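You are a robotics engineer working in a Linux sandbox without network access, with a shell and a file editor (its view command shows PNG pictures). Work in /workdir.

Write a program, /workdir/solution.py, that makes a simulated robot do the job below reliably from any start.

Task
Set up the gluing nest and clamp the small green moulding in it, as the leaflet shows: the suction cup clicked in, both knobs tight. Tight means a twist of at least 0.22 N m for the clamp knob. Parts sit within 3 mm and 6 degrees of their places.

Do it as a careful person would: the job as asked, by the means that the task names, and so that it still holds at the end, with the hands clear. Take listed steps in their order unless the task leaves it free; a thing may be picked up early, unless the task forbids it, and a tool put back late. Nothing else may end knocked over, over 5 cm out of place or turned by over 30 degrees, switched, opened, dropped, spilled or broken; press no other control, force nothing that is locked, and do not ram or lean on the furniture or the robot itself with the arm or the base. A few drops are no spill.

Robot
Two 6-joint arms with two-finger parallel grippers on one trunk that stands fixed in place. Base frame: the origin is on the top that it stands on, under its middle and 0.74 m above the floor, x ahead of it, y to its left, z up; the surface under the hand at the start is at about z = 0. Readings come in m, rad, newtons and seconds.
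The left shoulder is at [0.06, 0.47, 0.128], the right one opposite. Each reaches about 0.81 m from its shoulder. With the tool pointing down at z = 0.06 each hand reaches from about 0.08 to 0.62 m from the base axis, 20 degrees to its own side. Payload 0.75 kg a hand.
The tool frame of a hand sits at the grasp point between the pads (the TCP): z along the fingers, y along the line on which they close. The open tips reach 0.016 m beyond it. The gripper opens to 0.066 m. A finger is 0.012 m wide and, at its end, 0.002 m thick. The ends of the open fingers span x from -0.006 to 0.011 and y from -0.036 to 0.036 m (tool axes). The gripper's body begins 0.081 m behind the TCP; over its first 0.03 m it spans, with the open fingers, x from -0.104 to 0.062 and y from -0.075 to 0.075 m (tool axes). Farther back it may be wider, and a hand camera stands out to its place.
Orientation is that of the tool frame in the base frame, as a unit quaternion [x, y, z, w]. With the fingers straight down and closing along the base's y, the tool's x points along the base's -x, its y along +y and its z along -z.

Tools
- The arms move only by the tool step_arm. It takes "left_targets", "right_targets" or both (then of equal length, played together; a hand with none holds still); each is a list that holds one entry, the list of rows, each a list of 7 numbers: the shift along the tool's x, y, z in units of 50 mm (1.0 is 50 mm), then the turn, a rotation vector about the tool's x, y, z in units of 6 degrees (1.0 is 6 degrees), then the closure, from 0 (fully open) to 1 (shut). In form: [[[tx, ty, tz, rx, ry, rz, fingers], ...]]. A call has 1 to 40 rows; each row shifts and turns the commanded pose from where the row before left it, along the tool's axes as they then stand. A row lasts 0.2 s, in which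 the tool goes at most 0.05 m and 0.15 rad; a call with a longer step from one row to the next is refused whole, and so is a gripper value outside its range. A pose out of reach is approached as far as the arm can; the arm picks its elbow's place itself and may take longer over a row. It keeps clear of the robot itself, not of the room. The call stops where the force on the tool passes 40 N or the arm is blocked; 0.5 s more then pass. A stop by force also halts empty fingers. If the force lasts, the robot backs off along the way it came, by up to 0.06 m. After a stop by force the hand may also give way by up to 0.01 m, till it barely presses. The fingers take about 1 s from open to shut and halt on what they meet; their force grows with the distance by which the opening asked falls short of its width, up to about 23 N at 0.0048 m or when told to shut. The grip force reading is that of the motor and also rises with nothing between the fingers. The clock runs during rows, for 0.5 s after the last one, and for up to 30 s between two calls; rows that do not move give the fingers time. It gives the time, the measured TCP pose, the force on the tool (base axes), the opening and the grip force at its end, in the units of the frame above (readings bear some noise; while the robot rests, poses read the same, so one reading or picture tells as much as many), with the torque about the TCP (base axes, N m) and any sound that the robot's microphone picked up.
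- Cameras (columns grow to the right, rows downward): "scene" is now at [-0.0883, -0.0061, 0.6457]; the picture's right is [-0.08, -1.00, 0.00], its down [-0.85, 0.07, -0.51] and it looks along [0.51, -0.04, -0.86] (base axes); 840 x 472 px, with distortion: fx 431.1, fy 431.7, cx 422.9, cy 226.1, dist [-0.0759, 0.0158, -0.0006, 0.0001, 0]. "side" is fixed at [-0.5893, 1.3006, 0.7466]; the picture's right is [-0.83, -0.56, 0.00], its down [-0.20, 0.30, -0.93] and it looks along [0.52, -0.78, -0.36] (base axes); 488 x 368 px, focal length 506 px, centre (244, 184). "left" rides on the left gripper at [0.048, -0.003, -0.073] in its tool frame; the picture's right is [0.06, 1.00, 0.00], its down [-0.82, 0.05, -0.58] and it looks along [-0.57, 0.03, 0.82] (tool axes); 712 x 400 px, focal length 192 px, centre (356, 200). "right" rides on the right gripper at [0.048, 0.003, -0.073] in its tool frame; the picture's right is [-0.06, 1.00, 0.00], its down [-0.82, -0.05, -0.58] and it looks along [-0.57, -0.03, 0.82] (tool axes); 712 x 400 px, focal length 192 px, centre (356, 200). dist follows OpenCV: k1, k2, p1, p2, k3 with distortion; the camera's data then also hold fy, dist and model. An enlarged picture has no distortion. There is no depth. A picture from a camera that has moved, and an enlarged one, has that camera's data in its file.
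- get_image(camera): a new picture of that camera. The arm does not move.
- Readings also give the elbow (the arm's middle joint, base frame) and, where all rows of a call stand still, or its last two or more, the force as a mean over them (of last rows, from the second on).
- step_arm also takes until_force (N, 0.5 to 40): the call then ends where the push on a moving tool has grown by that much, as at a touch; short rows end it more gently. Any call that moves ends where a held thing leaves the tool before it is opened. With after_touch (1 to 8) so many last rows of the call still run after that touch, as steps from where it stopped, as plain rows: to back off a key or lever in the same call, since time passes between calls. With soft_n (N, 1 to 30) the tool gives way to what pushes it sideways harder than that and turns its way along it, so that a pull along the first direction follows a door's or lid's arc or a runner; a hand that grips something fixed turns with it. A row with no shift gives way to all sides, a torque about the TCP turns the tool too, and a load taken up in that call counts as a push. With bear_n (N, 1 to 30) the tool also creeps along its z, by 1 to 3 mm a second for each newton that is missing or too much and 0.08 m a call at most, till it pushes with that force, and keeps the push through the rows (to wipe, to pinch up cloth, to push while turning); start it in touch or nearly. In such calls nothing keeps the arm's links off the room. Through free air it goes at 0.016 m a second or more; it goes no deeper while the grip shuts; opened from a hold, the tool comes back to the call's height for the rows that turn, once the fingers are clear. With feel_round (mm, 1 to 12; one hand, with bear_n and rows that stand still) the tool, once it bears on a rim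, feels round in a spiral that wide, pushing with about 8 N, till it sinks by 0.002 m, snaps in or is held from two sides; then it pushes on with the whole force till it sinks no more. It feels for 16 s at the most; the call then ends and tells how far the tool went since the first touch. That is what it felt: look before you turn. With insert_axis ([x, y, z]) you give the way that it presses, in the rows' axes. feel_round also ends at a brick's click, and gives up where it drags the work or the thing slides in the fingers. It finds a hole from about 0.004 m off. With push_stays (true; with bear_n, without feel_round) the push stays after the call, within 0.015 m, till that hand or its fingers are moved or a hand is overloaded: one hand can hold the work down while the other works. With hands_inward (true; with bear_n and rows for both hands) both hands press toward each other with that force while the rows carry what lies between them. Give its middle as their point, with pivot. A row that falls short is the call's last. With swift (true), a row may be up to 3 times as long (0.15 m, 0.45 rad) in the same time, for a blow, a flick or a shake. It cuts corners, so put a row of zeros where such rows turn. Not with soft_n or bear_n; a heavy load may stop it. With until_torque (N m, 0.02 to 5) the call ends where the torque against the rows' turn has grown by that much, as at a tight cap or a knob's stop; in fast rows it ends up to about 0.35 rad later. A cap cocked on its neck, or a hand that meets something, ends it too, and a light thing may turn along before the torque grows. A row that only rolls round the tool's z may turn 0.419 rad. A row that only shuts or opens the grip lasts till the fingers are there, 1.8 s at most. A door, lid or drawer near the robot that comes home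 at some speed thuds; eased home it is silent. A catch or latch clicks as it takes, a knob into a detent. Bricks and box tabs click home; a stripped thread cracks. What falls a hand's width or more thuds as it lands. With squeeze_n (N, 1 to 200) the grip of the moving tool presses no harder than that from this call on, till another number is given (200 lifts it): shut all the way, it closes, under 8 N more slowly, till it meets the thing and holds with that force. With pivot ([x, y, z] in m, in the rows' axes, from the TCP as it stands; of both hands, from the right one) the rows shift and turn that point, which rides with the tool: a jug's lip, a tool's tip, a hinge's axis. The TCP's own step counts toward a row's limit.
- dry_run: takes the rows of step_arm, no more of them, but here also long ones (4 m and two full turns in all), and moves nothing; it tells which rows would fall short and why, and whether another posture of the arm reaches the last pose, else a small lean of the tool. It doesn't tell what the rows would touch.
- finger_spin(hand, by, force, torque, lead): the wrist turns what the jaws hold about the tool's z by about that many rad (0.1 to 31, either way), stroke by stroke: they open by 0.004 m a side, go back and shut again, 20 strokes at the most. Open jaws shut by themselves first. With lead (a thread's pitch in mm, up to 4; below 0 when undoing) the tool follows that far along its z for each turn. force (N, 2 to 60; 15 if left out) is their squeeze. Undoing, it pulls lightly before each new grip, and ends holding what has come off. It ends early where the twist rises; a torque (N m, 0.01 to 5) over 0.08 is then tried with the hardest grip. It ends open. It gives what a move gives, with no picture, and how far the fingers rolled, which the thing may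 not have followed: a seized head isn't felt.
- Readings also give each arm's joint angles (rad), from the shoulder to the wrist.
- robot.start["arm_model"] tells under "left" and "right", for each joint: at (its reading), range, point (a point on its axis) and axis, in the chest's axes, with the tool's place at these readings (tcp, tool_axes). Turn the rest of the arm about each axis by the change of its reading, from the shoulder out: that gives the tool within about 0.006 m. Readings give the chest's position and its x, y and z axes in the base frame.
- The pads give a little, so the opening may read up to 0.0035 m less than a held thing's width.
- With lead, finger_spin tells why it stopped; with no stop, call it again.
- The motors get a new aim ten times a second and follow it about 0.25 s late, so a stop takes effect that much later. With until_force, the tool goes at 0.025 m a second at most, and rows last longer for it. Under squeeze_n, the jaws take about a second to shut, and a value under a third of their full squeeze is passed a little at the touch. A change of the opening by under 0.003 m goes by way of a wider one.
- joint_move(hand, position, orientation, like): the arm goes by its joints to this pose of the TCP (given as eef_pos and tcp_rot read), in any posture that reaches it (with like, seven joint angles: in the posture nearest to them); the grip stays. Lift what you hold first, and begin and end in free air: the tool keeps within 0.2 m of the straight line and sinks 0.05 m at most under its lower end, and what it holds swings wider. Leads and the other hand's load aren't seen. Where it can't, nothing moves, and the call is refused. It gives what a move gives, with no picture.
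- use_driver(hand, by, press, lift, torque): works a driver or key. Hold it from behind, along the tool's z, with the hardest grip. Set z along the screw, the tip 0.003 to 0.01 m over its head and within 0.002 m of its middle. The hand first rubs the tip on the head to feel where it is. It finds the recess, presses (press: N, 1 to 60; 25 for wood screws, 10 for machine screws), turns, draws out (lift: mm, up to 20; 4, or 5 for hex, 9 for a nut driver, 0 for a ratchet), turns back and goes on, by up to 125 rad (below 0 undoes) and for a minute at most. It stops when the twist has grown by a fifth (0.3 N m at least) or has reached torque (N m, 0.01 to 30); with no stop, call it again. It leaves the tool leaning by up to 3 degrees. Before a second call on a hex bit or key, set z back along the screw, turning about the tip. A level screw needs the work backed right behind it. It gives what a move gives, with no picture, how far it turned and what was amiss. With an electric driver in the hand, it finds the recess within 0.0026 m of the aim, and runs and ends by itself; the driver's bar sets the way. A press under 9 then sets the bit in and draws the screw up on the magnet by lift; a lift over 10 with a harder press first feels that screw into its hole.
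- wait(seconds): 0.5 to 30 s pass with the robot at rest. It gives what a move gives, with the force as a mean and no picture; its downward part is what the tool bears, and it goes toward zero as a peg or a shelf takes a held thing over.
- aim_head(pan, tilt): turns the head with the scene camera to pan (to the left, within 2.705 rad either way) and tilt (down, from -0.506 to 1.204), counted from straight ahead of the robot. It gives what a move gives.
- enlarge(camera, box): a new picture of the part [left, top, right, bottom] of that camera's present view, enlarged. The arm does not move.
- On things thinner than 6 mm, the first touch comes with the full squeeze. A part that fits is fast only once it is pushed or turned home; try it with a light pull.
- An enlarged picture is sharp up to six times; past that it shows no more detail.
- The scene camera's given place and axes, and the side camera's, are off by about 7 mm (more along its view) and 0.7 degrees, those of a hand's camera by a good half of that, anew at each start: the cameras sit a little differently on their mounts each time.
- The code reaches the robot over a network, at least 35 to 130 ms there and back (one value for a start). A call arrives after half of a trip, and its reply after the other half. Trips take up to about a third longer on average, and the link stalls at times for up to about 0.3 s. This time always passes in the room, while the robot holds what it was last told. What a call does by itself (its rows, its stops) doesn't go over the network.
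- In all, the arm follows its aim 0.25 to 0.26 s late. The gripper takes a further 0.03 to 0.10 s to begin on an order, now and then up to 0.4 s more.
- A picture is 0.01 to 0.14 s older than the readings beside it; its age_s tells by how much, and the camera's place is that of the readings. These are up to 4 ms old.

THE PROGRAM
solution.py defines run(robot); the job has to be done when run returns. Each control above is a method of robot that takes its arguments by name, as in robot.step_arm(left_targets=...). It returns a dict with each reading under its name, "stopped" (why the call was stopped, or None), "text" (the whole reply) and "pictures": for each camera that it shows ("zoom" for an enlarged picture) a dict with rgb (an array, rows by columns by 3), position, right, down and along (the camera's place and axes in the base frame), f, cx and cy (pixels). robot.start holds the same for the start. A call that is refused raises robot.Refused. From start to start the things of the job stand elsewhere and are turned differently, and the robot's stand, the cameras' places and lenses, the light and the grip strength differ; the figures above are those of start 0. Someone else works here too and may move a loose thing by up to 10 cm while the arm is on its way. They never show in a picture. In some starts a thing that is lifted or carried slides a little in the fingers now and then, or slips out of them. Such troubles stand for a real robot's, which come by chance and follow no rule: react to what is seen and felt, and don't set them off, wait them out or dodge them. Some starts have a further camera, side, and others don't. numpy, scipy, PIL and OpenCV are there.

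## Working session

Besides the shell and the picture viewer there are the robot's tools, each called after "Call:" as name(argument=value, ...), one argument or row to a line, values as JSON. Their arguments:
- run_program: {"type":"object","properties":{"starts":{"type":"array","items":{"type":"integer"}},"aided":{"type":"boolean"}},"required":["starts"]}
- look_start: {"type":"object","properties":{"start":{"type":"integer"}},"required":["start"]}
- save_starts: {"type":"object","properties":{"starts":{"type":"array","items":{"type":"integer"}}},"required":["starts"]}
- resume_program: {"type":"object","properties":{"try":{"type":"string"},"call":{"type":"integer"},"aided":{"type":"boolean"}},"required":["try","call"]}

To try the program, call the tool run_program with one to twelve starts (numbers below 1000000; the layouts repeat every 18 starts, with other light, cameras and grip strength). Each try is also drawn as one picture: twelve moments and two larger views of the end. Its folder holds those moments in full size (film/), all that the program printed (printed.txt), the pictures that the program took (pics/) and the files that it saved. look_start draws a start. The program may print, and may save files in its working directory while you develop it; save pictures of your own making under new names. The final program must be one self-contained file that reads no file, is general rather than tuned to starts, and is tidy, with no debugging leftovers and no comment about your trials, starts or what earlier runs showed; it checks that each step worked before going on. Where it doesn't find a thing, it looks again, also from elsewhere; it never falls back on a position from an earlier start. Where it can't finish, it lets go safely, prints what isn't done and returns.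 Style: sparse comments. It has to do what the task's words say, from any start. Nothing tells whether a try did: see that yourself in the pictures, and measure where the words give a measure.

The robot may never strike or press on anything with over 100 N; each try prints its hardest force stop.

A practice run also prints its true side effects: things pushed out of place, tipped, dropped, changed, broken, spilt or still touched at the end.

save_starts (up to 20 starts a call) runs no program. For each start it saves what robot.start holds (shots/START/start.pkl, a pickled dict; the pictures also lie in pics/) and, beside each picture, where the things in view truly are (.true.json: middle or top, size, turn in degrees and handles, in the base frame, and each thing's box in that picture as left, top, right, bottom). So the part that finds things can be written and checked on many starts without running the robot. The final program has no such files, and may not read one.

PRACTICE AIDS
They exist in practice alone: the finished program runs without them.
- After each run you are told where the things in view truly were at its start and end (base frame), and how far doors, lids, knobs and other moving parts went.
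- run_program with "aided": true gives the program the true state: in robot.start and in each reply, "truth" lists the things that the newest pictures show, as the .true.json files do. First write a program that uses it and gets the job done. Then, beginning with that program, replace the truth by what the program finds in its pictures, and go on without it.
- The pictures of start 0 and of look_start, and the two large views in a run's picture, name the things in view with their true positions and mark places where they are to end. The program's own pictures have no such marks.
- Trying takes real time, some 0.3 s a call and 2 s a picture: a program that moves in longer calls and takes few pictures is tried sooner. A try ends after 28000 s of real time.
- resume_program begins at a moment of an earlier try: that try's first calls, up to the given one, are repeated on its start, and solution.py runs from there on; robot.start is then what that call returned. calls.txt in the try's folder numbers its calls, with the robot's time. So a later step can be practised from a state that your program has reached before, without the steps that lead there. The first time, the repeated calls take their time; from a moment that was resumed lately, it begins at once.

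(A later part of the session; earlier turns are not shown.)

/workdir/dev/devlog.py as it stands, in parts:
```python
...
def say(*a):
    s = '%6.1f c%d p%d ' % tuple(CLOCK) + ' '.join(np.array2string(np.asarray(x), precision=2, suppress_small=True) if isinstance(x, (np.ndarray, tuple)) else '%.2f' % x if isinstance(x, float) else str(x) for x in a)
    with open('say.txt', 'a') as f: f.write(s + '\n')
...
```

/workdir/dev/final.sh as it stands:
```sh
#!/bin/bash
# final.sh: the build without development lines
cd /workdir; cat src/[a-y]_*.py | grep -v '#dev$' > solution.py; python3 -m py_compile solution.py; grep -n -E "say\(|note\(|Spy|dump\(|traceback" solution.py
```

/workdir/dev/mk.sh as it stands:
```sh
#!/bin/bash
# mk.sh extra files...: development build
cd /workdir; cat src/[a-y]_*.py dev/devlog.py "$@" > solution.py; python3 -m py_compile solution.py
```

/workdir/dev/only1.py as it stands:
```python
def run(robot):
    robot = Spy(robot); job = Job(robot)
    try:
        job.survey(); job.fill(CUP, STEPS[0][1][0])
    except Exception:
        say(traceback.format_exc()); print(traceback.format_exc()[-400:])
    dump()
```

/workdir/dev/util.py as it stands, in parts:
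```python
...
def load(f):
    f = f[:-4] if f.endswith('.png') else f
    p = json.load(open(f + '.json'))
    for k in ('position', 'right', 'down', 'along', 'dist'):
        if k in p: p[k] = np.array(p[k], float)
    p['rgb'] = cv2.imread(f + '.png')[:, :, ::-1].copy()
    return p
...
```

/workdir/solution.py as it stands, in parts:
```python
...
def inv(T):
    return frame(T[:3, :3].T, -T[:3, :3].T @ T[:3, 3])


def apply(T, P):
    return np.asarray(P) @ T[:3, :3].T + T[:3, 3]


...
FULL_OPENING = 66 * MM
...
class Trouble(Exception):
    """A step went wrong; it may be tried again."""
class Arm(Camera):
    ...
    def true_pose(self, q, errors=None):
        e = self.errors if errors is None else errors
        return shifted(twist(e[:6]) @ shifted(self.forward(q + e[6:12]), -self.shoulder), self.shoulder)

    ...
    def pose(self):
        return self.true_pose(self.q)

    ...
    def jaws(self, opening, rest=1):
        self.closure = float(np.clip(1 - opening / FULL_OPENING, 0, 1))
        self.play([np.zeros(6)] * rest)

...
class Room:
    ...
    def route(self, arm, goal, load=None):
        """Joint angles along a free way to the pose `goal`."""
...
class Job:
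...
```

```bash
cd /workdir && cat dev/devlog.py dev/only1.py; cat > dev/stress.py <<'EOF'


_SR = np.random.default_rng()
_insert, _travel = Job.insert, Job.travel
_S = dict(armed=False, n=0, odds=0.3, most=5)


def _stress_insert(self, arm, goal, entry):
    _S['armed'] = _S['n'] < _S['most'] and _SR.random() < _S['odds']
    return _insert(self, arm, goal, entry)


def _stress_travel(self, arm, T):
    if _S['armed'] and self.load and not arm.adrift:
        _S['armed'] = False
        path = self.room.route(arm, T, self.load)
        over = [k for k, q in enumerate(path[:-1]) if k > 0 and (np.abs(apply(inv(self.room.plate), arm.true_pose(q)[:3, 3])[:2]) < [0.1, 0.15]).all()]
        if over:
            k = int(_SR.choice(over)); _S['n'] += 1
            arm.run(path[:k], free=False)
            say('STRESS DROP', self.load[0].kind.name, apply(inv(self.room.plate), arm.pose[:3, 3]) * 1e3)
            arm.closure = 1 - (arm.width + 0.012) / FULL_OPENING
            arm.run(path[k:k + 2], rest=2, free=False)
            arm.jaws(0, 5)
            raise Trouble('stress')
    return _travel(self, arm, T)


Job.insert, Job.travel = _stress_insert, _stress_travel
EOF
dev/mk.sh dev/stress.py
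```

```text
import pickle, time, traceback
LOG = []
CLOCK = [0.0, 0, 0]
def note(tag, *a, **k):
    LOG.append(dict(tag=tag, a=a, t=CLOCK[0], call=CLOCK[1], pic=CLOCK[2], **{n: (v.copy() if isinstance(v, np.ndarray) else v) for n, v in k.items()}))
def say(*a):
    s = '%6.1f c%d p%d ' % tuple(CLOCK) + ' '.join(np.array2string(np.asarray(x), precision=2, suppress_small=True) if isinstance(x, (np.ndarray, tuple)) else '%.2f' % x if isinstance(x, float) else str(x) for x in a)
    with open('say.txt', 'a') as f: f.write(s + '\n')
def dump():
    pickle.dump(LOG, open('log.pkl', 'wb'))
class Spy:
    def __init__(s, robot):
        s._r = robot; s.start = robot.start; s.Refused = robot.Refused; s.truth = {}
        if 'scene' not in s.start.get('pictures', {}):
            s.start = dict(s.start, pictures={c: robot.get_image(camera=c)['pictures'][c] for c in ('scene', 'left', 'right')})
    def __getattr__(s, name):
        def f(**kw):
            r = getattr(s._r, name)(**kw); CLOCK[1] += 1
            if 'clock' in r: CLOCK[0] = r['clock']
            if r.get('pictures'): CLOCK[2] += 1
            note('call', name, kw=kw, r={k: v for k, v in r.items() if k != 'pictures'})
            odd = [l for l in r.get('text', '').split('\n') if not l.startswith(('clock', 'left_', 'right_', 'chest', 'head pan', 'left joints', 'right joints', 'taken', 'stops so far')) and 'times; it has' not in l and 'hardest press' not in l]
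            if odd: say('   TEXT', name, ' | '.join(odd)[:400])
            return r
        return f
def run(robot):
    robot = Spy(robot); job = Job(robot)
    try:
        job.survey(); job.fill(CUP, STEPS[0][1][0])
    except Exception:
        say(traceback.format_exc()); print(traceback.format_exc()[-400:])
    dump()
```

```bash
cd /workdir && sed -i "s/_S\['armed'\] = _S\['n'\] < _S\['most'\] and/_S['armed'] = 'truth' in self.robot.start and _S['n'] < _S['most'] and/" dev/stress.py && grep -n "armed'\] =" dev/stress.py && dev/mk.sh dev/stress.py
```

```text
9:    _S['armed'] = 'truth' in self.robot.start and _S['n'] < _S['most'] and _SR.random() < _S['odds']
15:        _S['armed'] = False
```

Call:
run_program(
  starts=[0,1,2,3,4,5,6,7,8,9,10,11],
  aided=true,
)

```text
start 0: the program ran to its end; ended at 1170 s after 662 calls; force stops 0; side effects: none; picture: runs/030_start0/film.png
truly, at the start (base frame, m): nest pin middle [0.626, 0.258, 0.028], turned 131.0 degrees; nest pin middle [0.497, 0.311, 0.028], turned -48.0 degrees; nest pin middle [0.337, 0.169, 0.028], turned 140.0 degrees; small green moulding middle [0.302, 0.339, 0.011], turned -105.0 degrees; rest block middle [0.406, -0.097, 0.016], turned -31.0 degrees; brass spacer middle [0.096, -0.073, 0.018], turned 148.0 degrees; clamp strap middle [0.624, -0.392, 0.006], turned -112.0 degrees; clamp washer middle [0.428, -0.195, 0.027], turned -90.0 degrees; rest block middle [0.442, -0.444, 0.016], turned 127.0 degrees; brass spacer middle [0.195, -0.338, 0.018], turned 94.0 degrees; clamp strap middle [0.351, -0.239, 0.006], turned -57.0 degrees; clamp washer middle [0.428, -0.245, 0.027], turned -90.0 degrees; suction cup middle [0.217, 0.211, 0.022], turned -57.0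 degrees; clamp knob middle [0.462, -0.312, 0.012], turned -94.0 degrees; clamp knob middle [0.294, -0.546, 0.012], turned -99.0 degrees; leaflet middle [0.573, 0.013, 0.133], turned -90.0 degrees
truly, at the end (base frame, m): nest pin middle [0.246, 0.045, 0.033], turned -101.0 degrees; nest pin middle [0.33, -0.045, 0.033], turned -94.0 degrees; nest pin middle [0.246, -0.045, 0.033], turned -24.0 degrees; small green moulding middle [0.302, 0.0, 0.062], turned -90.0 degrees; rest block middle [0.288, -0.048, 0.036], turned 90.0 degrees; brass spacer middle [0.288, 0.09, 0.038], turned 117.0 degrees; clamp strap middle [0.288, -0.085, 0.061], turned -90.0 degrees; clamp washer middle [0.288, 0.091, 0.07], turned 15.0 degrees; rest block middle [0.288, 0.048, 0.036], turned -88.0 degrees; brass spacer middle [0.288, -0.09, 0.038], turned -108.0 degrees; clamp strap middle [0.288, 0.086, 0.061], turned 89.0 degrees; clamp washer middle [0.288, -0.09, 0.07], turned 15.0 degrees; suction cup middle [0.288, 0.0, 0.03], turned -88.0 degrees; clamp knob middle [0.288, -0.09, 0.084], turned -42.0 degrees; clamp knob middle [0.288, 0.09, 0.084], turned 18.0 degrees
All parts are fitted, the cup is clicked in, and the knobs took 0.40 and 0.38 N m.

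start 1: the program ran to its end; ended at 1018 s after 565 calls; force stops 0; side effects: none; picture: runs/030_start1/film.png
truly, at the start (base frame, m): nest pin middle [0.457, 0.008, 0.028], turned 105.0 degrees; nest pin middle [0.462, -0.047, 0.028], turned -167.0 degrees; nest pin middle [0.494, 0.062, 0.01], turned -88.0 degrees; small green moulding middle [0.168, 0.138, 0.011], turned 170.0 degrees; rest block middle [0.66, -0.346, 0.016], turned -4.0 degrees; brass spacer middle [0.457, -0.179, 0.018], turned -166.0 degrees; clamp strap middle [0.125, -0.212, 0.006], turned -142.0 degrees; clamp washer middle [0.478, -0.245, 0.027], turned -90.0 degrees; rest block middle [0.545, -0.447, 0.016], turned -127.0 degrees; brass spacer middle [0.3, -0.283, 0.018], turned 29.0 degrees; clamp strap middle [0.417, -0.438, 0.006], turned -135.0 degrees; clamp washer middle [0.478, -0.295, 0.027], turned -90.0 degrees; suction cup middle [0.551, 0.4, 0.022], turned -8.0 degrees; clamp knob middle [0.29, -0.498, 0.012], turned -128.0 degrees; clamp knob middle [0.464, -0.122, 0.012], turned 130.0 degrees; leaflet middle [0.626, -0.046, 0.133], turned -90.0 degrees
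truly, at the end (base frame, m): nest pin middle [0.296, -0.095, 0.033], turned 90.0 degrees; nest pin middle [0.38, -0.095, 0.033], turned 162.0 degrees; nest pin middle [0.296, -0.005, 0.033], turned -116.0 degrees; small green moulding middle [0.351, -0.051, 0.062], turned -90.0 degrees; rest block middle [0.338, -0.098, 0.036], turned -90.0 degrees; brass spacer middle [0.338, 0.04, 0.038], turned -120.0 degrees; clamp strap middle [0.339, 0.036, 0.061], turned 90.0 degrees; clamp washer middle [0.338, -0.14, 0.07], turned -31.0 degrees; rest block middle [0.338, -0.002, 0.036], turned -90.0 degrees; brass spacer middle [0.338, -0.14, 0.038], turned 104.0 degrees; clamp strap middle [0.338, -0.135, 0.061], turned -90.0 degrees; clamp washer middle [0.339, 0.04, 0.07], turned -15.0 degrees; suction cup middle [0.338, -0.05, 0.03], turned -67.0 degrees; clamp knob middle [0.338, 0.04, 0.084], turned -1.0 degrees; clamp knob middle [0.338, -0.14, 0.084], turned 165.0 degrees
All parts are fitted, the cup is clicked in, and the knobs took 0.38 and 0.40 N m.

start 2: the program ran to its end; ended at 1138 s after 574 calls; force stops 0; side effects: none; picture: runs/030_start2/film.png
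truly, at the start (base frame, m): nest pin middle [0.267, 0.176, 0.028], turned 51.0 degrees; nest pin middle [0.485, 0.244, 0.028], turned 145.0 degrees; nest pin middle [0.088, 0.087, 0.028], turned 26.0 degrees; small green moulding middle [0.101, 0.288, 0.011], turned -97.0 degrees; rest block middle [0.039, -0.142, 0.016], turned -152.0 degrees; brass spacer middle [0.103, -0.24, 0.018], turned 106.0 degrees; clamp strap middle [0.33, 0.049, 0.006], turned 80.0 degrees; clamp washer middle [0.328, -0.195, 0.027], turned -90.0 degrees; rest block middle [0.212, -0.223, 0.016], turned -75.0 degrees; brass spacer middle [0.34, -0.339, 0.018], turned -53.0 degrees; clamp strap middle [0.024, -0.225, 0.006], turned -1.0 degrees; clamp washer middle [0.328, -0.245, 0.027], turned -90.0 degrees; suction cup middle [0.127, 0.146, 0.022], turned -108.0 degrees; clamp knob middle [0.236, -0.422, 0.012], turned -110.0 degrees; clamp knob middle [0.133, -0.301, 0.012], turned 76.0 degrees; leaflet middle [0.471, -0.026, 0.133], turned -88.0 degrees
truly, at the end (base frame, m): nest pin middle [0.146, -0.045, 0.033], turned 51.0 degrees; nest pin middle [0.146, 0.045, 0.033], turned -170.0 degrees; nest pin middle [0.23, -0.045, 0.033], turned 115.0 degrees; small green moulding middle [0.203, -0.001, 0.062], turned -90.0 degrees; rest block middle [0.188, -0.048, 0.036], turned -90.0 degrees; brass spacer middle [0.188, -0.09, 0.038], turned -159.0 degrees; clamp strap middle [0.189, 0.085, 0.061], turned 90.0 degrees; clamp washer middle [0.328, -0.195, 0.027], turned -90.0 degrees; rest block middle [0.188, 0.048, 0.036], turned -90.0 degrees; brass spacer middle [0.187, 0.09, 0.038], turned 8.0 degrees; clamp strap middle [-0.088, -0.18, 0.006], turned -67.0 degrees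; clamp washer middle [0.328, -0.245, 0.027], turned -90.0 degrees; suction cup middle [0.188, 0.0, 0.03], turned -43.0 degrees; clamp knob middle [0.236, -0.422, 0.012], turned -110.0 degrees; clamp knob middle [0.133, -0.301, 0.012], turned 76.0 degrees
Stopped: no strap was found. Not fitted: strap, washer, washer, knob, knob.

start 3: the program ran to its end; ended at 1187 s after 636 calls; force stops 0; side effects: none; picture: runs/030_start3/film.png
truly, at the start (base frame, m): nest pin middle [0.366, -0.105, 0.028], turned -39.0 degrees; nest pin middle [0.374, 0.012, 0.028], turned -136.0 degrees; nest pin middle [0.282, 0.131, 0.01], turned -96.0 degrees; small green moulding middle [0.137, 0.227, 0.011], turned 158.0 degrees; rest block middle [0.112, -0.323, 0.016], turned -144.0 degrees; brass spacer middle [0.562, -0.308, 0.018], turned 53.0 degrees; clamp strap middle [0.256, -0.488, 0.006], turned -124.0 degrees; clamp washer middle [0.378, -0.245, 0.027], turned -90.0 degrees; rest block middle [0.223, -0.267, 0.016], turned -144.0 degrees; brass spacer middle [0.061, -0.312, 0.018], turned 88.0 degrees; clamp strap middle [0.439, -0.406, 0.006], turned 166.0 degrees; clamp washer middle [0.378, -0.295, 0.027], turned -90.0 degrees; suction cup middle [0.219, 0.102, 0.01], turned -12.0 degrees; clamp knob middle [0.202, -0.344, 0.012], turned -98.0 degrees; clamp knob middle [0.373, -0.18, 0.012], turned -179.0 degrees; leaflet middle [0.525, -0.05, 0.133], turned -88.0 degrees
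truly, at the end (base frame, m): nest pin middle [0.28, -0.095, 0.033], turned -9.0 degrees; nest pin middle [0.196, -0.095, 0.033], turned -165.0 degrees; nest pin middle [0.196, -0.005, 0.033], turned 101.0 degrees; small green moulding middle [0.252, -0.049, 0.062], turned -90.0 degrees; rest block middle [0.238, -0.002, 0.036], turned 90.0 degrees; brass spacer middle [0.238, -0.139, 0.038], turned 83.0 degrees; clamp strap middle [0.238, -0.135, 0.061], turned -90.0 degrees; rest block middle [0.238, -0.098, 0.036], turned -90.0 degrees; brass spacer middle [0.238, 0.04, 0.038], turned -91.0 degrees; clamp strap middle [0.238, 0.036, 0.061], turned 90.0 degrees; clamp washer middle [0.238, -0.139, 0.07], turned 15.0 degrees; suction cup middle [0.238, -0.05, 0.03], turned 4.0 degrees; clamp knob middle [0.238, -0.14, 0.084], turned 165.0 degrees; clamp knob middle [0.238, 0.04, 0.084], turned -163.0 degrees
All parts are fitted, the cup is clicked in, and the knobs took 0.40 and 0.42 N m.

start 4: the program ran to its end; ended at 731 s after 425 calls; force stops 0; side effects: none; picture: runs/030_start4/film.png
truly, at the start (base frame, m): nest pin middle [0.534, 0.319, 0.028], turned -113.0 degrees; nest pin middle [0.422, 0.408, 0.028], turned -38.0 degrees; nest pin middle [0.336, 0.205, 0.028], turned 58.0 degrees; small green moulding middle [0.1, 0.199, 0.011], turned 104.0 degrees; rest block middle [0.525, -0.258, 0.016], turned -120.0 degrees; brass spacer middle [0.238, -0.172, 0.018], turned -150.0 degrees; clamp strap middle [0.305, -0.242, 0.006], turned 109.0 degrees; clamp washer middle [0.428, -0.195, 0.027], turned -90.0 degrees; rest block middle [0.589, -0.364, 0.016], turned -54.0 degrees; brass spacer middle [0.126, -0.353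, 0.018], turned -158.0 degrees; clamp strap middle [0.339, -0.446, 0.006], turned 12.0 degrees; clamp washer middle [0.428, -0.245, 0.027], turned -87.0 degrees; suction cup middle [0.425, 0.055, 0.022], turned 69.0 degrees; clamp knob middle [0.421, -0.329, 0.012], turned 97.0 degrees; clamp knob middle [0.314, -0.344, 0.012], turned 15.0 degrees; leaflet middle [0.573, 0.003, 0.133], turned -92.0 degrees
truly, at the end (base frame, m): nest pin middle [0.246, -0.045, 0.033], turned -137.0 degrees; nest pin middle [0.33, -0.045, 0.033], turned -98.0 degrees; nest pin middle [0.246, 0.045, 0.033], turned 180.0 degrees; small green moulding middle [0.318, 0.007, 0.062], turned -108.0 degrees; rest block middle [0.288, -0.048, 0.036], turned 90.0 degrees; brass spacer middle [0.288, 0.09, 0.038], turned -180.0 degrees; clamp strap middle [0.288, 0.086, 0.061], turned 90.0 degrees; clamp washer middle [0.428, -0.195, 0.027], turned -90.0 degrees; rest block middle [0.288, 0.048, 0.036], turned 90.0 degrees; brass spacer middle [0.288, -0.089, 0.038], turned -128.0 degrees; clamp strap middle [0.38, -0.171, 0.011], turned 27.0 degrees; clamp washer middle [0.428, -0.245, 0.027], turned -87.0 degrees; suction cup middle [0.288, 0.0, 0.03], turned -50.0 degrees; clamp knob middle [0.421, -0.329, 0.012], turned 97.0 degrees; clamp knob middle [0.314, -0.344, 0.012], turned 15.0 degrees
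Stopped: no grasp was found for the strap. Not fitted: strap, washer, washer, knob, knob.

start 5: the program ran to its end; ended at 3578 s after 1782 calls; force stops 0; side effects: none; picture: runs/030_start5/film.png
truly, at the start (base frame, m): nest pin middle [0.506, 0.381, 0.028], turned 98.0 degrees; nest pin middle [0.42, 0.019, 0.028], turned -159.0 degrees; nest pin middle [0.511, 0.319, 0.028], turned 67.0 degrees; small green moulding middle [0.272, 0.239, 0.011], turned 74.0 degrees; rest block middle [0.223, -0.337, 0.016], turned 12.0 degrees; brass spacer middle [0.203, -0.439, 0.018], turned 111.0 degrees; clamp strap middle [0.327, -0.169, 0.006], turned -1.0 degrees; clamp washer middle [0.428, -0.195, 0.027], turned -90.0 degrees; rest block middle [0.101, -0.274, 0.016], turned -118.0 degrees; brass spacer middle [0.456, -0.325, 0.018], turned -151.0 degrees; clamp strap middle [0.37, -0.337, 0.006], turned -50.0 degrees; clamp washer middle [0.428, -0.245, 0.027], turned -90.0 degrees; suction cup middle [0.411, 0.083, 0.022], turned -38.0 degrees; clamp knob middle [0.274, -0.237, 0.012], turned 1.0 degrees; clamp knob middle [0.208, -0.182, 0.012], turned -77.0 degrees; leaflet middle [0.564, 0.044, 0.133], turned -90.0 degrees
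truly, at the end (base frame, m): nest pin middle [0.246, -0.045, 0.033], turned -41.0 degrees; nest pin middle [0.382, -0.01, 0.021], turned -2.0 degrees; nest pin middle [0.33, -0.045, 0.033], turned 157.0 degrees; small green moulding middle [0.302, -0.001, 0.062], turned -90.0 degrees; rest block middle [0.288, 0.048, 0.036], turned 90.0 degrees; brass spacer middle [0.288, -0.09, 0.038], turned 171.0 degrees; clamp strap middle [0.288, -0.085, 0.061], turned -90.0 degrees; clamp washer middle [0.288, 0.091, 0.07], turned 15.0 degrees; rest block middle [0.288, -0.048, 0.036], turned -90.0 degrees; brass spacer middle [0.287, 0.091, 0.038], turned -45.0 degrees; clamp strap middle [0.288, 0.086, 0.061], turned 90.0 degrees; clamp washer middle [0.288, -0.09, 0.07], turned -16.0 degrees; suction cup middle [0.288, 0.0, 0.03], turned -52.0 degrees; clamp knob middle [0.288, 0.09, 0.084], turned -43.0 degrees; clamp knob middle [0.288, -0.09, 0.084], turned -163.0 degrees
All parts are fitted, the cup is clicked in, and the knobs took 0.40 and 0.41 N m.

start 6: the program ran to its end; ended at 1304 s after 669 calls; force stops 0; side effects: none; picture: runs/030_start6/film.png
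truly, at the start (base frame, m): nest pin middle [0.246, 0.414, 0.028], turned -116.0 degrees; nest pin middle [0.409, 0.336, 0.028], turned -3.0 degrees; nest pin middle [0.38, 0.056, 0.028], turned -122.0 degrees; small green moulding middle [0.159, 0.248, 0.011], turned 13.0 degrees; rest block middle [0.199, -0.547, 0.016], turned 114.0 degrees; brass spacer middle [0.422, -0.417, 0.018], turned -155.0 degrees; clamp strap middle [0.18, -0.229, 0.006], turned -175.0 degrees; clamp washer middle [0.386, -0.227, 0.015], turned -97.0 degrees; rest block middle [0.315, -0.267, 0.016], turned 17.0 degrees; brass spacer middle [0.386, -0.467, 0.018], turned -165.0 degrees; clamp strap middle [0.179, -0.308, 0.006], turned -16.0 degrees; clamp washer middle [0.37, -0.271, 0.015], turned -87.0 degrees; suction cup middle [0.433, 0.206, 0.01], turned -113.0 degrees; clamp knob middle [0.263, -0.348, 0.012], turned 124.0 degrees; clamp knob middle [0.341, -0.4, 0.012], turned 130.0 degrees; leaflet middle [0.527, -0.042, 0.133], turned -91.0 degrees
truly, at the end (base frame, m): nest pin middle [0.28, -0.095, 0.033], turned -116.0 degrees; nest pin middle [0.196, -0.095, 0.033], turned 79.0 degrees; nest pin middle [0.196, -0.005, 0.033], turned -80.0 degrees; small green moulding middle [0.252, -0.051, 0.062], turned -90.0 degrees; rest block middle [0.238, -0.098, 0.036], turned -91.0 degrees; brass spacer middle [0.238, 0.041, 0.038], turned -5.0 degrees; clamp strap middle [0.238, 0.036, 0.061], turned 90.0 degrees; clamp washer middle [0.238, 0.041, 0.07], turned -97.0 degrees; rest block middle [0.238, -0.002, 0.036], turned 90.0 degrees; brass spacer middle [0.238, -0.14, 0.038], turned -32.0 degrees; clamp strap middle [0.238, -0.135, 0.061], turned -90.0 degrees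; clamp washer middle [0.238, -0.139, 0.07], turned -73.0 degrees; suction cup middle [0.238, -0.05, 0.03], turned -103.0 degrees; clamp knob middle [0.238, -0.14, 0.084], turned -162.0 degrees; clamp knob middle [0.238, 0.04, 0.084], turned -164.0 degrees
All parts are fitted, the cup is clicked in, and the knobs took 0.41 and 0.38 N m.

start 7: the program ran to its end; ended at 1150 s after 610 calls; force stops 0; side effects: none; picture: runs/030_start7/film.png
truly, at the start (base frame, m): nest pin middle [0.392, 0.406, 0.028], turned 83.0 degrees; nest pin middle [0.478, 0.013, 0.028], turned 27.0 degrees; nest pin middle [0.4, 0.481, 0.01], turned -142.0 degrees; small green moulding middle [0.249, 0.305, 0.011], turned -45.0 degrees; rest block middle [0.182, -0.016, 0.016], turned -66.0 degrees; brass spacer middle [0.177, -0.214, 0.018], turned 81.0 degrees; clamp strap middle [0.677, -0.167, 0.006], turned -156.0 degrees; clamp washer middle [0.478, -0.145, 0.027], turned -90.0 degrees; rest block middle [0.487, -0.286, 0.016], turned -149.0 degrees; brass spacer middle [0.307, -0.166, 0.018], turned -16.0 degrees; clamp strap middle [0.393, -0.282, 0.006], turned 76.0 degrees; clamp washer middle [0.478, -0.195, 0.027], turned -90.0 degrees; suction cup middle [0.387, 0.471, 0.022], turned 49.0 degrees; clamp knob middle [0.155, -0.344, 0.012], turned -43.0 degrees; clamp knob middle [0.248, -0.349, 0.012], turned 100.0 degrees; leaflet middle [0.619, 0.162, 0.133], turned -91.0 degrees
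truly, at the end (base frame, m): nest pin middle [0.38, 0.005, 0.033], turned 38.0 degrees; nest pin middle [0.296, 0.005, 0.033], turned 13.0 degrees; nest pin middle [0.296, 0.095, 0.033], turned 152.0 degrees; small green moulding middle [0.353, 0.05, 0.062], turned -90.0 degrees; rest block middle [0.338, 0.098, 0.036], turned -90.0 degrees; brass spacer middle [0.338, -0.039, 0.038], turned 108.0 degrees; clamp strap middle [0.339, -0.035, 0.061], turned -90.0 degrees; clamp washer middle [0.337, 0.14, 0.07], turned 16.0 degrees; rest block middle [0.338, 0.002, 0.036], turned -89.0 degrees; brass spacer middle [0.339, 0.14, 0.038], turned 155.0 degrees; clamp strap middle [0.337, 0.135, 0.061], turned 90.0 degrees; clamp washer middle [0.338, -0.04, 0.07], turned 15.0 degrees; suction cup middle [0.338, 0.05, 0.03], turned -11.0 degrees; clamp knob middle [0.338, -0.04, 0.084], turned 139.0 degrees; clamp knob middle [0.338, 0.14, 0.084], turned -133.0 degrees
All parts are fitted, the cup is clicked in, and the knobs took 0.41 and 0.38 N m.

start 8: the program ran to its end; ended at 607 s after 298 calls; force stops 0; side effects: none; picture: runs/030_start8/film.png
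truly, at the start (base frame, m): nest pin middle [0.372, 0.402, 0.01], turned 178.0 degrees; nest pin middle [0.375, 0.075, 0.028], turned -82.0 degrees; nest pin middle [0.441, 0.208, 0.028], turned -37.0 degrees; small green moulding middle [0.193, 0.215, 0.011], turned 129.0 degrees; rest block middle [0.351, -0.352, 0.016], turned 94.0 degrees; brass spacer middle [0.381, -0.056, 0.018], turned -114.0 degrees; clamp strap middle [0.213, -0.526, 0.006], turned 9.0 degrees; clamp washer middle [0.378, -0.245, 0.027], turned -90.0 degrees; rest block middle [0.45, -0.281, 0.016], turned 93.0 degrees; brass spacer middle [0.384, -0.428, 0.018], turned 49.0 degrees; clamp strap middle [0.368, -0.169, 0.006], turned 148.0 degrees; clamp washer middle [0.378, -0.295, 0.027], turned -90.0 degrees; suction cup middle [0.38, 0.0, 0.022], turned -128.0 degrees; clamp knob middle [0.526, -0.378, 0.012], turned -105.0 degrees; clamp knob middle [0.33, -0.443, 0.012], turned -10.0 degrees; leaflet middle [0.523, -0.04, 0.133], turned -90.0 degrees
truly, at the end (base frame, m): nest pin middle [0.372, 0.402, 0.01], turned 178.0 degrees; nest pin middle [0.375, 0.075, 0.028], turned -82.0 degrees; nest pin middle [0.441, 0.208, 0.028], turned -37.0 degrees; small green moulding middle [0.193, 0.215, 0.011], turned 129.0 degrees; rest block middle [0.238, -0.002, 0.036], turned -90.0 degrees; brass spacer middle [0.381, -0.056, 0.018], turned -114.0 degrees; clamp strap middle [0.213, -0.526, 0.006], turned 9.0 degrees; clamp washer middle [0.378, -0.245, 0.027], turned -90.0 degrees; rest block middle [0.073, -0.016, 0.016], turned -24.0 degrees; brass spacer middle [0.384, -0.428, 0.018], turned 49.0 degrees; clamp strap middle [0.368, -0.169, 0.006], turned 148.0 degrees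; clamp washer middle [0.378, -0.295, 0.027], turned -90.0 degrees; suction cup middle [0.238, -0.05, 0.03], turned -170.0 degrees; clamp knob middle [0.526, -0.378, 0.012], turned -105.0 degrees; clamp knob middle [0.33, -0.443, 0.012], turned -10.0 degrees
Stopped: no grasp was found for the rest block. Not fitted: rest block, nest pin, nest pin, nest pin, moulding, spacer, spacer, strap, strap, washer, washer, knob, knob.

start 9: the program ran to its end; ended at 259 s after 147 calls; force stops 0; side effects: none; picture: runs/030_start9/film.png
truly, at the start (base frame, m): nest pin middle [0.615, 0.306, 0.028], turned -50.0 degrees; nest pin middle [0.407, 0.231, 0.028], turned 152.0 degrees; nest pin middle [0.571, 0.415, 0.01], turned 93.0 degrees; small green moulding middle [0.274, 0.341, 0.011], turned 172.0 degrees; rest block middle [0.464, 0.021, 0.016], turned 32.0 degrees; brass spacer middle [0.284, -0.377, 0.018], turned 132.0 degrees; clamp strap middle [0.148, -0.053, 0.006], turned 60.0 degrees; clamp washer middle [0.478, -0.145, 0.027], turned -90.0 degrees; rest block middle [0.355, -0.364, 0.016], turned -118.0 degrees; brass spacer middle [0.286, -0.306, 0.018], turned -1.0 degrees; clamp strap middle [0.159, -0.272, 0.006], turned -5.0 degrees; clamp washer middle [0.478, -0.195, 0.027], turned -90.0 degrees; suction cup middle [0.112, 0.111, 0.022], turned -117.0 degrees; clamp knob middle [0.388, -0.134, 0.012], turned 94.0 degrees; clamp knob middle [0.509, -0.341, 0.012], turned -21.0 degrees; leaflet middle [0.618, 0.049, 0.133], turned -89.0 degrees
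truly, at the end (base frame, m): nest pin middle [0.615, 0.306, 0.028], turned -50.0 degrees; nest pin middle [0.407, 0.231, 0.028], turned 152.0 degrees; nest pin middle [0.571, 0.415, 0.01], turned 93.0 degrees; small green moulding middle [0.274, 0.341, 0.011], turned 172.0 degrees; rest block middle [0.285, 0.328, 0.011], turned -179.0 degrees; brass spacer middle [0.284, -0.377, 0.018], turned 132.0 degrees; clamp strap middle [0.148, -0.053, 0.006], turned 60.0 degrees; clamp washer middle [0.478, -0.145, 0.027], turned -90.0 degrees; rest block middle [0.452, -0.023, 0.02], turned 1.0 degrees; brass spacer middle [0.286, -0.306, 0.018], turned -1.0 degrees; clamp strap middle [0.159, -0.272, 0.006], turned -5.0 degrees; clamp washer middle [0.478, -0.195, 0.027], turned -90.0 degrees; suction cup middle [0.338, 0.05, 0.03], turned 5.0 degrees; clamp knob middle [0.388, -0.134, 0.012], turned 94.0 degrees; clamp knob middle [0.509, -0.341, 0.012], turned -21.0 degrees
Stopped: no grasp was found for the rest block. Not fitted: rest block, rest block, nest pin, nest pin, nest pin, moulding, spacer, spacer, strap, strap, washer, washer, knob, knob.

start 10: the program ran to its end; ended at 920 s after 533 calls; force stops 0; side effects: none; picture: runs/030_start10/film.png
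truly, at the start (base frame, m): nest pin middle [0.355, 0.058, 0.028], turned -108.0 degrees; nest pin middle [0.45, 0.22, 0.028], turned -174.0 degrees; nest pin middle [0.464, 0.366, 0.028], turned -58.0 degrees; small green moulding middle [0.208, 0.285, 0.011], turned 119.0 degrees; rest block middle [0.354, -0.38, 0.016], turned -134.0 degrees; brass spacer middle [0.223, -0.212, 0.018], turned -110.0 degrees; clamp strap middle [0.305, -0.286, 0.006], turned 179.0 degrees; clamp washer middle [0.384, -0.179, 0.02], turned -95.0 degrees; rest block middle [0.204, -0.35, 0.016], turned 83.0 degrees; brass spacer middle [0.385, -0.471, 0.018], turned -179.0 degrees; clamp strap middle [0.36, -0.03, 0.006], turned -86.0 degrees; clamp washer middle [0.378, -0.245, 0.027], turned -90.0 degrees; suction cup middle [0.335, -0.102, 0.022], turned -134.0 degrees; clamp knob middle [0.103, -0.224, 0.012], turned 27.0 degrees; clamp knob middle [0.101, -0.321, 0.012], turned 45.0 degrees; leaflet middle [0.525, -0.041, 0.133], turned -92.0 degrees
truly, at the end (base frame, m): nest pin middle [0.28, -0.045, 0.033], turned -123.0 degrees; nest pin middle [0.196, 0.045, 0.033], turned 6.0 degrees; nest pin middle [0.196, -0.045, 0.033], turned -118.0 degrees; small green moulding middle [0.252, 0.001, 0.062], turned -90.0 degrees; rest block middle [0.238, 0.048, 0.036], turned -90.0 degrees; brass spacer middle [0.238, 0.09, 0.038], turned -110.0 degrees; clamp strap middle [0.238, -0.085, 0.061], turned -90.0 degrees; clamp washer middle [0.238, -0.09, 0.07], turned -75.0 degrees; rest block middle [0.238, -0.048, 0.036], turned 90.0 degrees; brass spacer middle [0.239, -0.09, 0.038], turned -30.0 degrees; clamp strap middle [0.238, 0.086, 0.061], turned 89.0 degrees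; clamp washer middle [0.237, 0.09, 0.07], turned -16.0 degrees; suction cup middle [0.238, 0.0, 0.03], turned -75.0 degrees; clamp knob middle [0.238, 0.09, 0.084], turned -43.0 degrees; clamp knob middle [0.238, -0.09, 0.083], turned 0.0 degrees
All parts are fitted, the cup is clicked in, and the knobs took 0.39 and 0.49 N m.

start 11: the program ran to its end; ended at 1249 s after 659 calls; force stops 0; side effects: none; picture: runs/030_start11/film.png
truly, at the start (base frame, m): nest pin middle [0.112, 0.142, 0.028], turned 64.0 degrees; nest pin middle [0.315, 0.247, 0.01], turned -162.0 degrees; nest pin middle [0.372, 0.114, 0.028], turned 27.0 degrees; small green moulding middle [0.252, 0.44, 0.011], turned 125.0 degrees; rest block middle [0.181, -0.367, 0.016], turned 165.0 degrees; brass spacer middle [0.253, -0.124, 0.018], turned 75.0 degrees; clamp strap middle [0.385, -0.003, 0.006], turned 84.0 degrees; clamp washer middle [0.378, -0.145, 0.027], turned -90.0 degrees; rest block middle [0.342, -0.378, 0.016], turned -174.0 degrees; brass spacer middle [0.246, -0.402, 0.018], turned -149.0 degrees; clamp strap middle [0.507, -0.24, 0.006], turned 108.0 degrees; clamp washer middle [0.378, -0.195, 0.027], turned -90.0 degrees; suction cup middle [0.431, 0.294, 0.01], turned 77.0 degrees; clamp knob middle [0.415, -0.366, 0.012], turned -142.0 degrees; clamp knob middle [0.096, -0.019, 0.012], turned -155.0 degrees; leaflet middle [0.528, 0.042, 0.133], turned -89.0 degrees
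truly, at the end (base frame, m): nest pin middle [0.28, 0.005, 0.033], turned 154.0 degrees; nest pin middle [0.196, 0.095, 0.033], turned -170.0 degrees; nest pin middle [0.196, 0.005, 0.033], turned -170.0 degrees; small green moulding middle [0.252, 0.049, 0.062], turned -90.0 degrees; rest block middle [0.238, 0.002, 0.036], turned 90.0 degrees; brass spacer middle [0.238, 0.14, 0.038], turned 45.0 degrees; clamp strap middle [0.238, 0.135, 0.061], turned 90.0 degrees; clamp washer middle [0.238, 0.141, 0.07], turned 15.0 degrees; rest block middle [0.238, 0.098, 0.036], turned 90.0 degrees; brass spacer middle [0.238, -0.04, 0.038], turned -164.0 degrees; clamp strap middle [0.238, -0.036, 0.061], turned -90.0 degrees; clamp washer middle [0.238, -0.04, 0.07], turned 41.0 degrees; suction cup middle [0.238, 0.05, 0.03], turned 82.0 degrees; clamp knob middle [0.238, -0.04, 0.084], turned -87.0 degrees; clamp knob middle [0.238, 0.14, 0.084], turned 137.0 degrees
All parts are fitted, the cup is clicked in, and the knobs took 0.38 and 0.38 N m.
```

```bash
cd /workdir; dev/final.sh; cd runs; for n in 0 1 2 3 4 5 6 7 8 9 10 11; do echo "== $n: $(grep -c 'STRESS' 030_start$n/say.txt) drops: $(grep STRESS 030_start$n/say.txt | sed 's/.*c\([0-9]*\) p[0-9]* STRESS DROP/c\1/; s/\.[0-9]*//g; s/  */ /g' | tr '\n' ';')"; done
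```

```text
== 0: 5 drops: c137 nest pin [67 64 71 ];c195 nest pin [-19 -32 152];c234 nest pin [-84 34 118];c347 spacer [ -1 -116 117];c418 strap [ 24 -168 112];
== 1: 3 drops: c216 moulding [-21 24 121];c237 moulding [ -3 13 115];c258 moulding [ 2 7 90];
== 2: 3 drops: c55 suction cup [-32 64 89];c236 spacer [ -62 -149 79];c326 strap [ -91 -129 97];
== 3: 5 drops: c85 rest block [ 0 49 80];c120 rest block [-54 34 70];c164 rest block [-12 -45 163];c254 nest pin [-51 113 92];c301 nest pin [-52 110 93];
== 4: 5 drops: c155 nest pin [ 34 76 110];c179 nest pin [-39 -44 100];c281 moulding [-45 26 113];c373 strap [ 28 24 128];c419 strap [ 17 -109 137];
== 5: 5 drops: c109 rest block [-34 -43 68];c159 rest block [ 0 -60 95];c209 nest pin [ 68 -15 102];c242 nest pin [ 65 -31 61];c274 nest pin [ 56 -36 70];
== 6: 5 drops: c74 suction cup [-21 125 156];c92 suction cup [-33 35 84];c136 rest block [ 1 49 100];c199 nest pin [88 5 84];c232 nest pin [ 70 -19 69];
== 7: 4 drops: c61 suction cup [ 0 -3 100];c248 spacer [ -62 -147 88];c274 spacer [ -74 -116 95];c523 knob [ -23 -133 119];
== 8: 4 drops: c56 suction cup [55 33 79];c112 rest block [ 53 -42 105];c128 rest block [-4 50 97];c226 rest block [-97 3 86 ];
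== 9: 4 drops: c60 suction cup [-66 -2 66];c102 rest block [ 50 -61 85];c119 rest block [ 64 4 108];c139 rest block [-37 88 119];
== 10: 0 drops: 
== 11: 5 drops: c81 suction cup [-6 4 94];c97 suction cup [ -3 -14 115];c209 nest pin [-38 -45 101];c281 nest pin [-115 135 67];c462 washer [ 104 -105 92];
```

```bash
cd /workdir/runs; grep -E "STRESS|TROUBLE|PLAN|HUNT|seed|sight|BLOCKED" 030_start5/say.txt | cut -c1-130 | sed -n '1,400p' | awk '{c=$2; sub("c","",c); if (c+0>=100) print}' | head -70
```

```text
 151.1 c100 p44   sight rest block 0.87 132 [0.34 0.44] z 0.41 1.00
 166.0 c109 p45 STRESS DROP rest block [-34.86 -43.65  68.58]
 169.5 c111 p45 TROUBLE advance stress
 169.5 c111 p45 TROUBLE examine the rest block is not in the hand
 169.5 c111 p45 HUNT ['rest block'] [ 0.29 -0.05  0.03]
 172.2 c114 p47 seed rest block [ 208. -122.] 0.18 0.79 84 [-0.01 40.02]
 172.2 c114 p47 PLAN rest block right 4.11 from [ 251.51 -150.96   39.86] direct tilt 49.43 open 32.00
 179.6 c116 p48   sight rest block 0.73 88 [19.53 98.62] z 51.12 -0.78
 179.6 c116 p48 TROUBLE advance the rest block lies otherwise than planned
 179.6 c116 p48 PLAN rest block right 2.71 from [ 244.38 -132.81   38.71] direct tilt 1.99 open 56.00
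 193.2 c119 p49   sight rest block 0.24 32 [16.39 88.38] z 40.07 -0.01
 193.2 c119 p49 TROUBLE advance the rest block is not where it was
 193.2 c119 p49 HUNT ['rest block'] [ 0.24 -0.13  0.03]
 204.6 c122 p51 seed rest block [358. -28.] 0.33 0.48 40 [-0.01 27.86]
 204.6 c123 p52 seed rest block [338. -46.] 0.18 0.48 55 [ 0.   28.01]
 204.6 c124 p53 seed rest block [382. 158.] 0.17 0.40 21 [0.   8.14]
 204.6 c125 p54 seed rest block [ 222. -114.] 0.16 0.64 80 [-0.27 33.92]
 204.6 c126 p55 seed rest block [ 384. -114.] 0.15 0.76 100 [ 0.   43.35]
 204.6 c127 p56 seed rest block [356.  72.] 0.10 0.90 28 [ 1.  19.5]
 204.6 c127 p56 HUNT ['rest block'] None
 231.7 c130 p58 seed rest block [250.  -4.] 0.56 0.77 112 [-0.   28.21]
 231.7 c130 p58 PLAN rest block right 0.55 from [234.04  -3.72  28.16] [  86.14 -168.      8.  ] tilt 0.44 open 56.00
 257.1 c132 p59   sight rest block 0.85 113 [0.22 0.23] z 28.06 -0.00
 280.7 c148 p61 PLAN rest block right 4.71 from [ 100. -160.    8.] direct tilt 40.00 open 56.00
 289.1 c150 p62   sight rest block 0.80 96 [0.87 0.28] z 7.72 0.00
 307.8 c159 p63 STRESS DROP rest block [  0.13 -60.5   95.47]
 311.7 c161 p63 TROUBLE advance stress
 311.7 c161 p63 TROUBLE examine the rest block is not in the hand
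 313.3 c162 p63 HUNT ['rest block'] [ 0.29 -0.05  0.03]
 318.2 c165 p65 seed rest block [ 376. -122.] 0.16 0.83 88 [-0.07 28.91]
 318.2 c165 p65 PLAN rest block right 4.37 from [ 332.37 -149.8    27.8 ] direct tilt 46.02 open 56.00
 326.4 c167 p66   sight rest block 0.30 47 [21.74 80.34] z 0.10 0.99
 326.4 c167 p66 TROUBLE advance the rest block is not where it was
 326.4 c167 p66 HUNT ['rest block'] [ 0.33 -0.15  0.03]
 334.6 c170 p68 seed rest block [ 374. -112.] 0.19 0.55 61 [-0.34 33.87]
 334.6 c171 p69 seed rest block [ 212. -112.] 0.17 0.59 68 [-0.34 34.38]
 334.6 c172 p70 seed rest block [240. -30.] 0.11 0.70 88 [-0.31 34.05]
 334.6 c172 p70 HUNT ['rest block'] None
 349.9 c175 p72 seed rest block [336. -66.] 0.44 0.72 114 [ 1.   20.04]
 349.9 c175 p72 PLAN rest block right 0.60 from [303.96 -61.82  36.04] direct tilt 0.53 open 56.00
 356.6 c177 p73   sight rest block 0.78 118 [0.54 0.87] z 20.40 1.00
 381.8 c197 p78   sight rest block 0.74 112 [0.66 0.52] z 20.34 1.00
 381.8 c197 p78 PLAN nest pin left 0.47 from [504.2  382.47  28.62] direct tilt 10.55 open 30.30
 391.2 c200 p79   sight nest pin 0.84 123 [1.19 0.03] z 1.15 1.00
 406.7 c209 p80 STRESS DROP nest pin [ 68.13 -15.28 102.76]
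 410.1 c211 p80 TROUBLE advance stress
 410.1 c211 p80 TROUBLE examine the nest pin is not in the hand
 410.1 c211 p80 HUNT ['nest pin'] [ 0.33 -0.04  0.03]
 413.2 c214 p82 seed nest pin [352.  28.] 0.24 0.72 109 [-0.17 33.88]
 413.2 c214 p82 PLAN nest pin left 0.62 from [342.95  32.93  29.05] [104.48 165.87  14.78] tilt 10.30 open 30.30
 424.7 c216 p83   sight nest pin 0.55 83 [0.48 0.49] z 34.42 -0.18
 450.0 c231 p85 PLAN nest pin left 0.47 from [420.58  19.56  28.71] direct tilt 10.34 open 30.30
 454.2 c233 p86   sight nest pin 0.87 126 [0.45 0.19] z 0.45 1.00
 468.1 c242 p87 STRESS DROP nest pin [ 65.59 -31.16  61.56]
 471.4 c244 p87 TROUBLE advance stress
 471.4 c244 p87 TROUBLE examine the nest pin is not in the hand
 471.4 c244 p87 HUNT ['nest pin'] [ 0.33 -0.04  0.03]
 476.3 c247 p89 seed nest pin [322.  42.] 0.15 0.53 77 [ 0.91 19.86]
 476.3 c247 p89 HUNT ['nest pin'] [0.33 0.04 0.03]
 481.5 c250 p91 seed nest pin [416. 182.] 0.19 0.35 33 [-0.16 14.8 ]
 481.5 c251 p92 seed nest pin [414. 222.] 0.17 0.28 35 [ 1.   -0.03]
 481.5 c252 p93 seed nest pin [242.  38.] 0.14 0.50 72 [ 0.9  19.41]
 481.5 c252 p93 HUNT ['nest pin'] [0.25 0.04 0.03]
 488.3 c255 p95 seed nest pin [418. 234.] 0.27 0.27 25 [-0.16 14.44]
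 488.3 c256 p96 seed nest pin [418. 188.] 0.26 0.35 20 [-0.15 14.04]
 488.3 c257 p97 seed nest pin [416. 274.] 0.23 0.43 23 [-0.17 14.87]
 488.3 c258 p98 seed nest pin [332.  76.] 0.14 0.22 19 [-0.17 34.77]
 488.3 c259 p99 seed nest pin [378. 124.] 0.10 0.23 37 [-0.16 34.71]
 488.3 c260 p100 seed nest pin [450. 260.] 0.09 0.51 41 [-0.19 15.24]
 488.3 c260 p100 HUNT ['nest pin'] None
```

```bash
cd /workdir/runs; grep -E "STRESS|TROUBLE|PLAN|sight|BLOCKED|placed" 030_start5/say.txt | cut -c1-125 | awk '{c=$2; sub("c","",c); if (c+0>=260) print}' | head -44; echo; grep -E "PLAN" 030_start5/say.txt | awk '{print $2,$5,$6}' | tr '\n' ';' | cut -c1-2500
```

```text
 501.2 c263 p102 PLAN nest pin right 0.03 from [355.3  -30.6   48.78] direct tilt 0.48 open 30.30
 506.5 c265 p103   sight nest pin 0.90 133 [0.56 0.09] z 20.67 1.00
 519.5 c274 p104 STRESS DROP nest pin [ 56.89 -36.8   70.73]
 522.9 c276 p104 TROUBLE advance stress
 522.9 c276 p104 TROUBLE examine the nest pin is not in the hand
 679.9 c359 p172 PLAN nest pin right 0.68 from [246.61 -48.29  30.61] direct tilt 5.11 open 30.30
 703.6 c362 p173   sight nest pin 0.41 55 [11.38  1.27] z 6.90 1.00
 703.6 c362 p173 TROUBLE advance the nest pin is not where it was
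 881.4 c453 p248 PLAN nest pin left 0.64 from [324.86  48.29  46.27] direct tilt 1.89 open 30.30
 906.5 c456 p249   sight nest pin 0.57 81 [12.5  22.69] z 13.71 0.97
 906.5 c456 p249 TROUBLE advance the nest pin lies otherwise than planned
 906.5 c456 p249 PLAN nest pin left 0.38 from [335.18  43.17  41.42] direct tilt 4.67 open 30.30
 915.1 c458 p250   sight nest pin 0.46 67 [ 9.95 21.3 ] z 12.91 0.99
 915.1 c458 p250 TROUBLE advance the nest pin is not where it was
1101.4 c548 p323 PLAN nest pin left 0.55 from [510.19 319.84  28.58] direct tilt 9.49 open 30.30
1123.0 c551 p324   sight nest pin 0.85 125 [1.08 0.88] z 0.86 1.00
1146.8 c566 p328   placed [0.16 0.02 0.38] 0.30
1152.3 c570 p329   sight nest pin 0.92 133 [0.65 0.48] z 5.52 1.00
1342.5 c669 p411 PLAN nest pin left 5.00 from [ 80.  180.   10.1] direct tilt 49.40 open 30.30
1363.2 c672 p412   sight nest pin 0.72 108 [0.93 0.43] z 13.72 -0.16
1392.1 c688 p416   placed [ 0.26 -0.19  0.8 ] 0.41
1397.6 c692 p417   sight nest pin 0.92 135 [0.78 0.49] z 5.60 1.00
1397.6 c692 p417 PLAN nest pin left 1.65 from [380.43  -1.98  25.45] [ 65.87 204.48  14.78] tilt 6.45 open 30.30
1418.3 c695 p418   sight nest pin 0.20 27 [ 4.91 18.77] z 33.01 -0.28
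1418.3 c695 p418 TROUBLE advance the nest pin is not where it was
1568.3 c773 p482 TROUBLE advance no nest pin was found
1742.1 c854 p548 TROUBLE advance no nest pin was found
1944.0 c958 p634 PLAN nest pin right 5.86 from [ -3.77 -81.71  10.31] direct tilt 39.69 open 30.30
1967.3 c961 p635   sight nest pin 0.12 12 [25.2  25.33] z 15.22 -0.17
1967.3 c961 p635 TROUBLE advance the nest pin is not where it was
2133.7 c1046 p703 PLAN nest pin left 1.15 from [330.05  52.92  45.93] direct tilt 6.97 open 30.30
2148.9 c1048 p704   sight nest pin 0.50 71 [5.71 4.71] z 13.53 0.93
2148.9 c1048 p704 TROUBLE advance the nest pin is not where it was
2287.9 c1123 p768 TROUBLE advance no nest pin was found
2470.3 c1204 p835 PLAN nest pin right 1.84 from [ 284.04 -120.92   43.29] direct tilt 9.09 open 30.30
2487.2 c1206 p836   sight nest pin 0.18 23 [19.74 82.74] z 34.77 -0.16
2487.2 c1206 p836 TROUBLE advance the nest pin is not where it was
2652.9 c1293 p908 PLAN nest pin right 5.37 from [ 396.23 -240.3    21.87] direct tilt 39.53 open 30.30
2677.2 c1296 p909   sight nest pin 0.48 80 [11.29  4.15] z 18.34 -0.24
2677.2 c1296 p909 TROUBLE advance the nest pin is not where it was
2838.4 c1388 p987 TROUBLE advance no nest pin was found
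2989.2 c1470 p1056 PLAN nest pin left 0.60 from [243.31  35.36  44.02] direct tilt 12.24 open 30.30
3005.3 c1472 p1057   sight nest pin 0.50 57 [19.72 23.35] z 0.41 1.00
3005.3 c1472 p1057 TROUBLE advance the nest pin lies otherwise than planned

c43 suction cup;c72 rest block;c98 rest block;c114 rest block;c116 rest block;c130 rest block;c148 rest block;c165 rest block;c175 rest block;c197 nest pin;c214 nest pin;c231 nest pin;c263 nest pin;c359 nest pin;c453 nest pin;c456 nest pin;c548 nest pin;c669 nest pin;c692 nest pin;c958 nest pin;c1046 nest pin;c1204 nest pin;c1293 nest pin;c1470 nest pin;c1472 moulding left;c1493 spacer right;c1517 spacer right;c1542 strap right;c1568 strap right;c1591 washer right;c1620 washer right;c1643 knob right;c1661 knob left;c1721 knob right;
```

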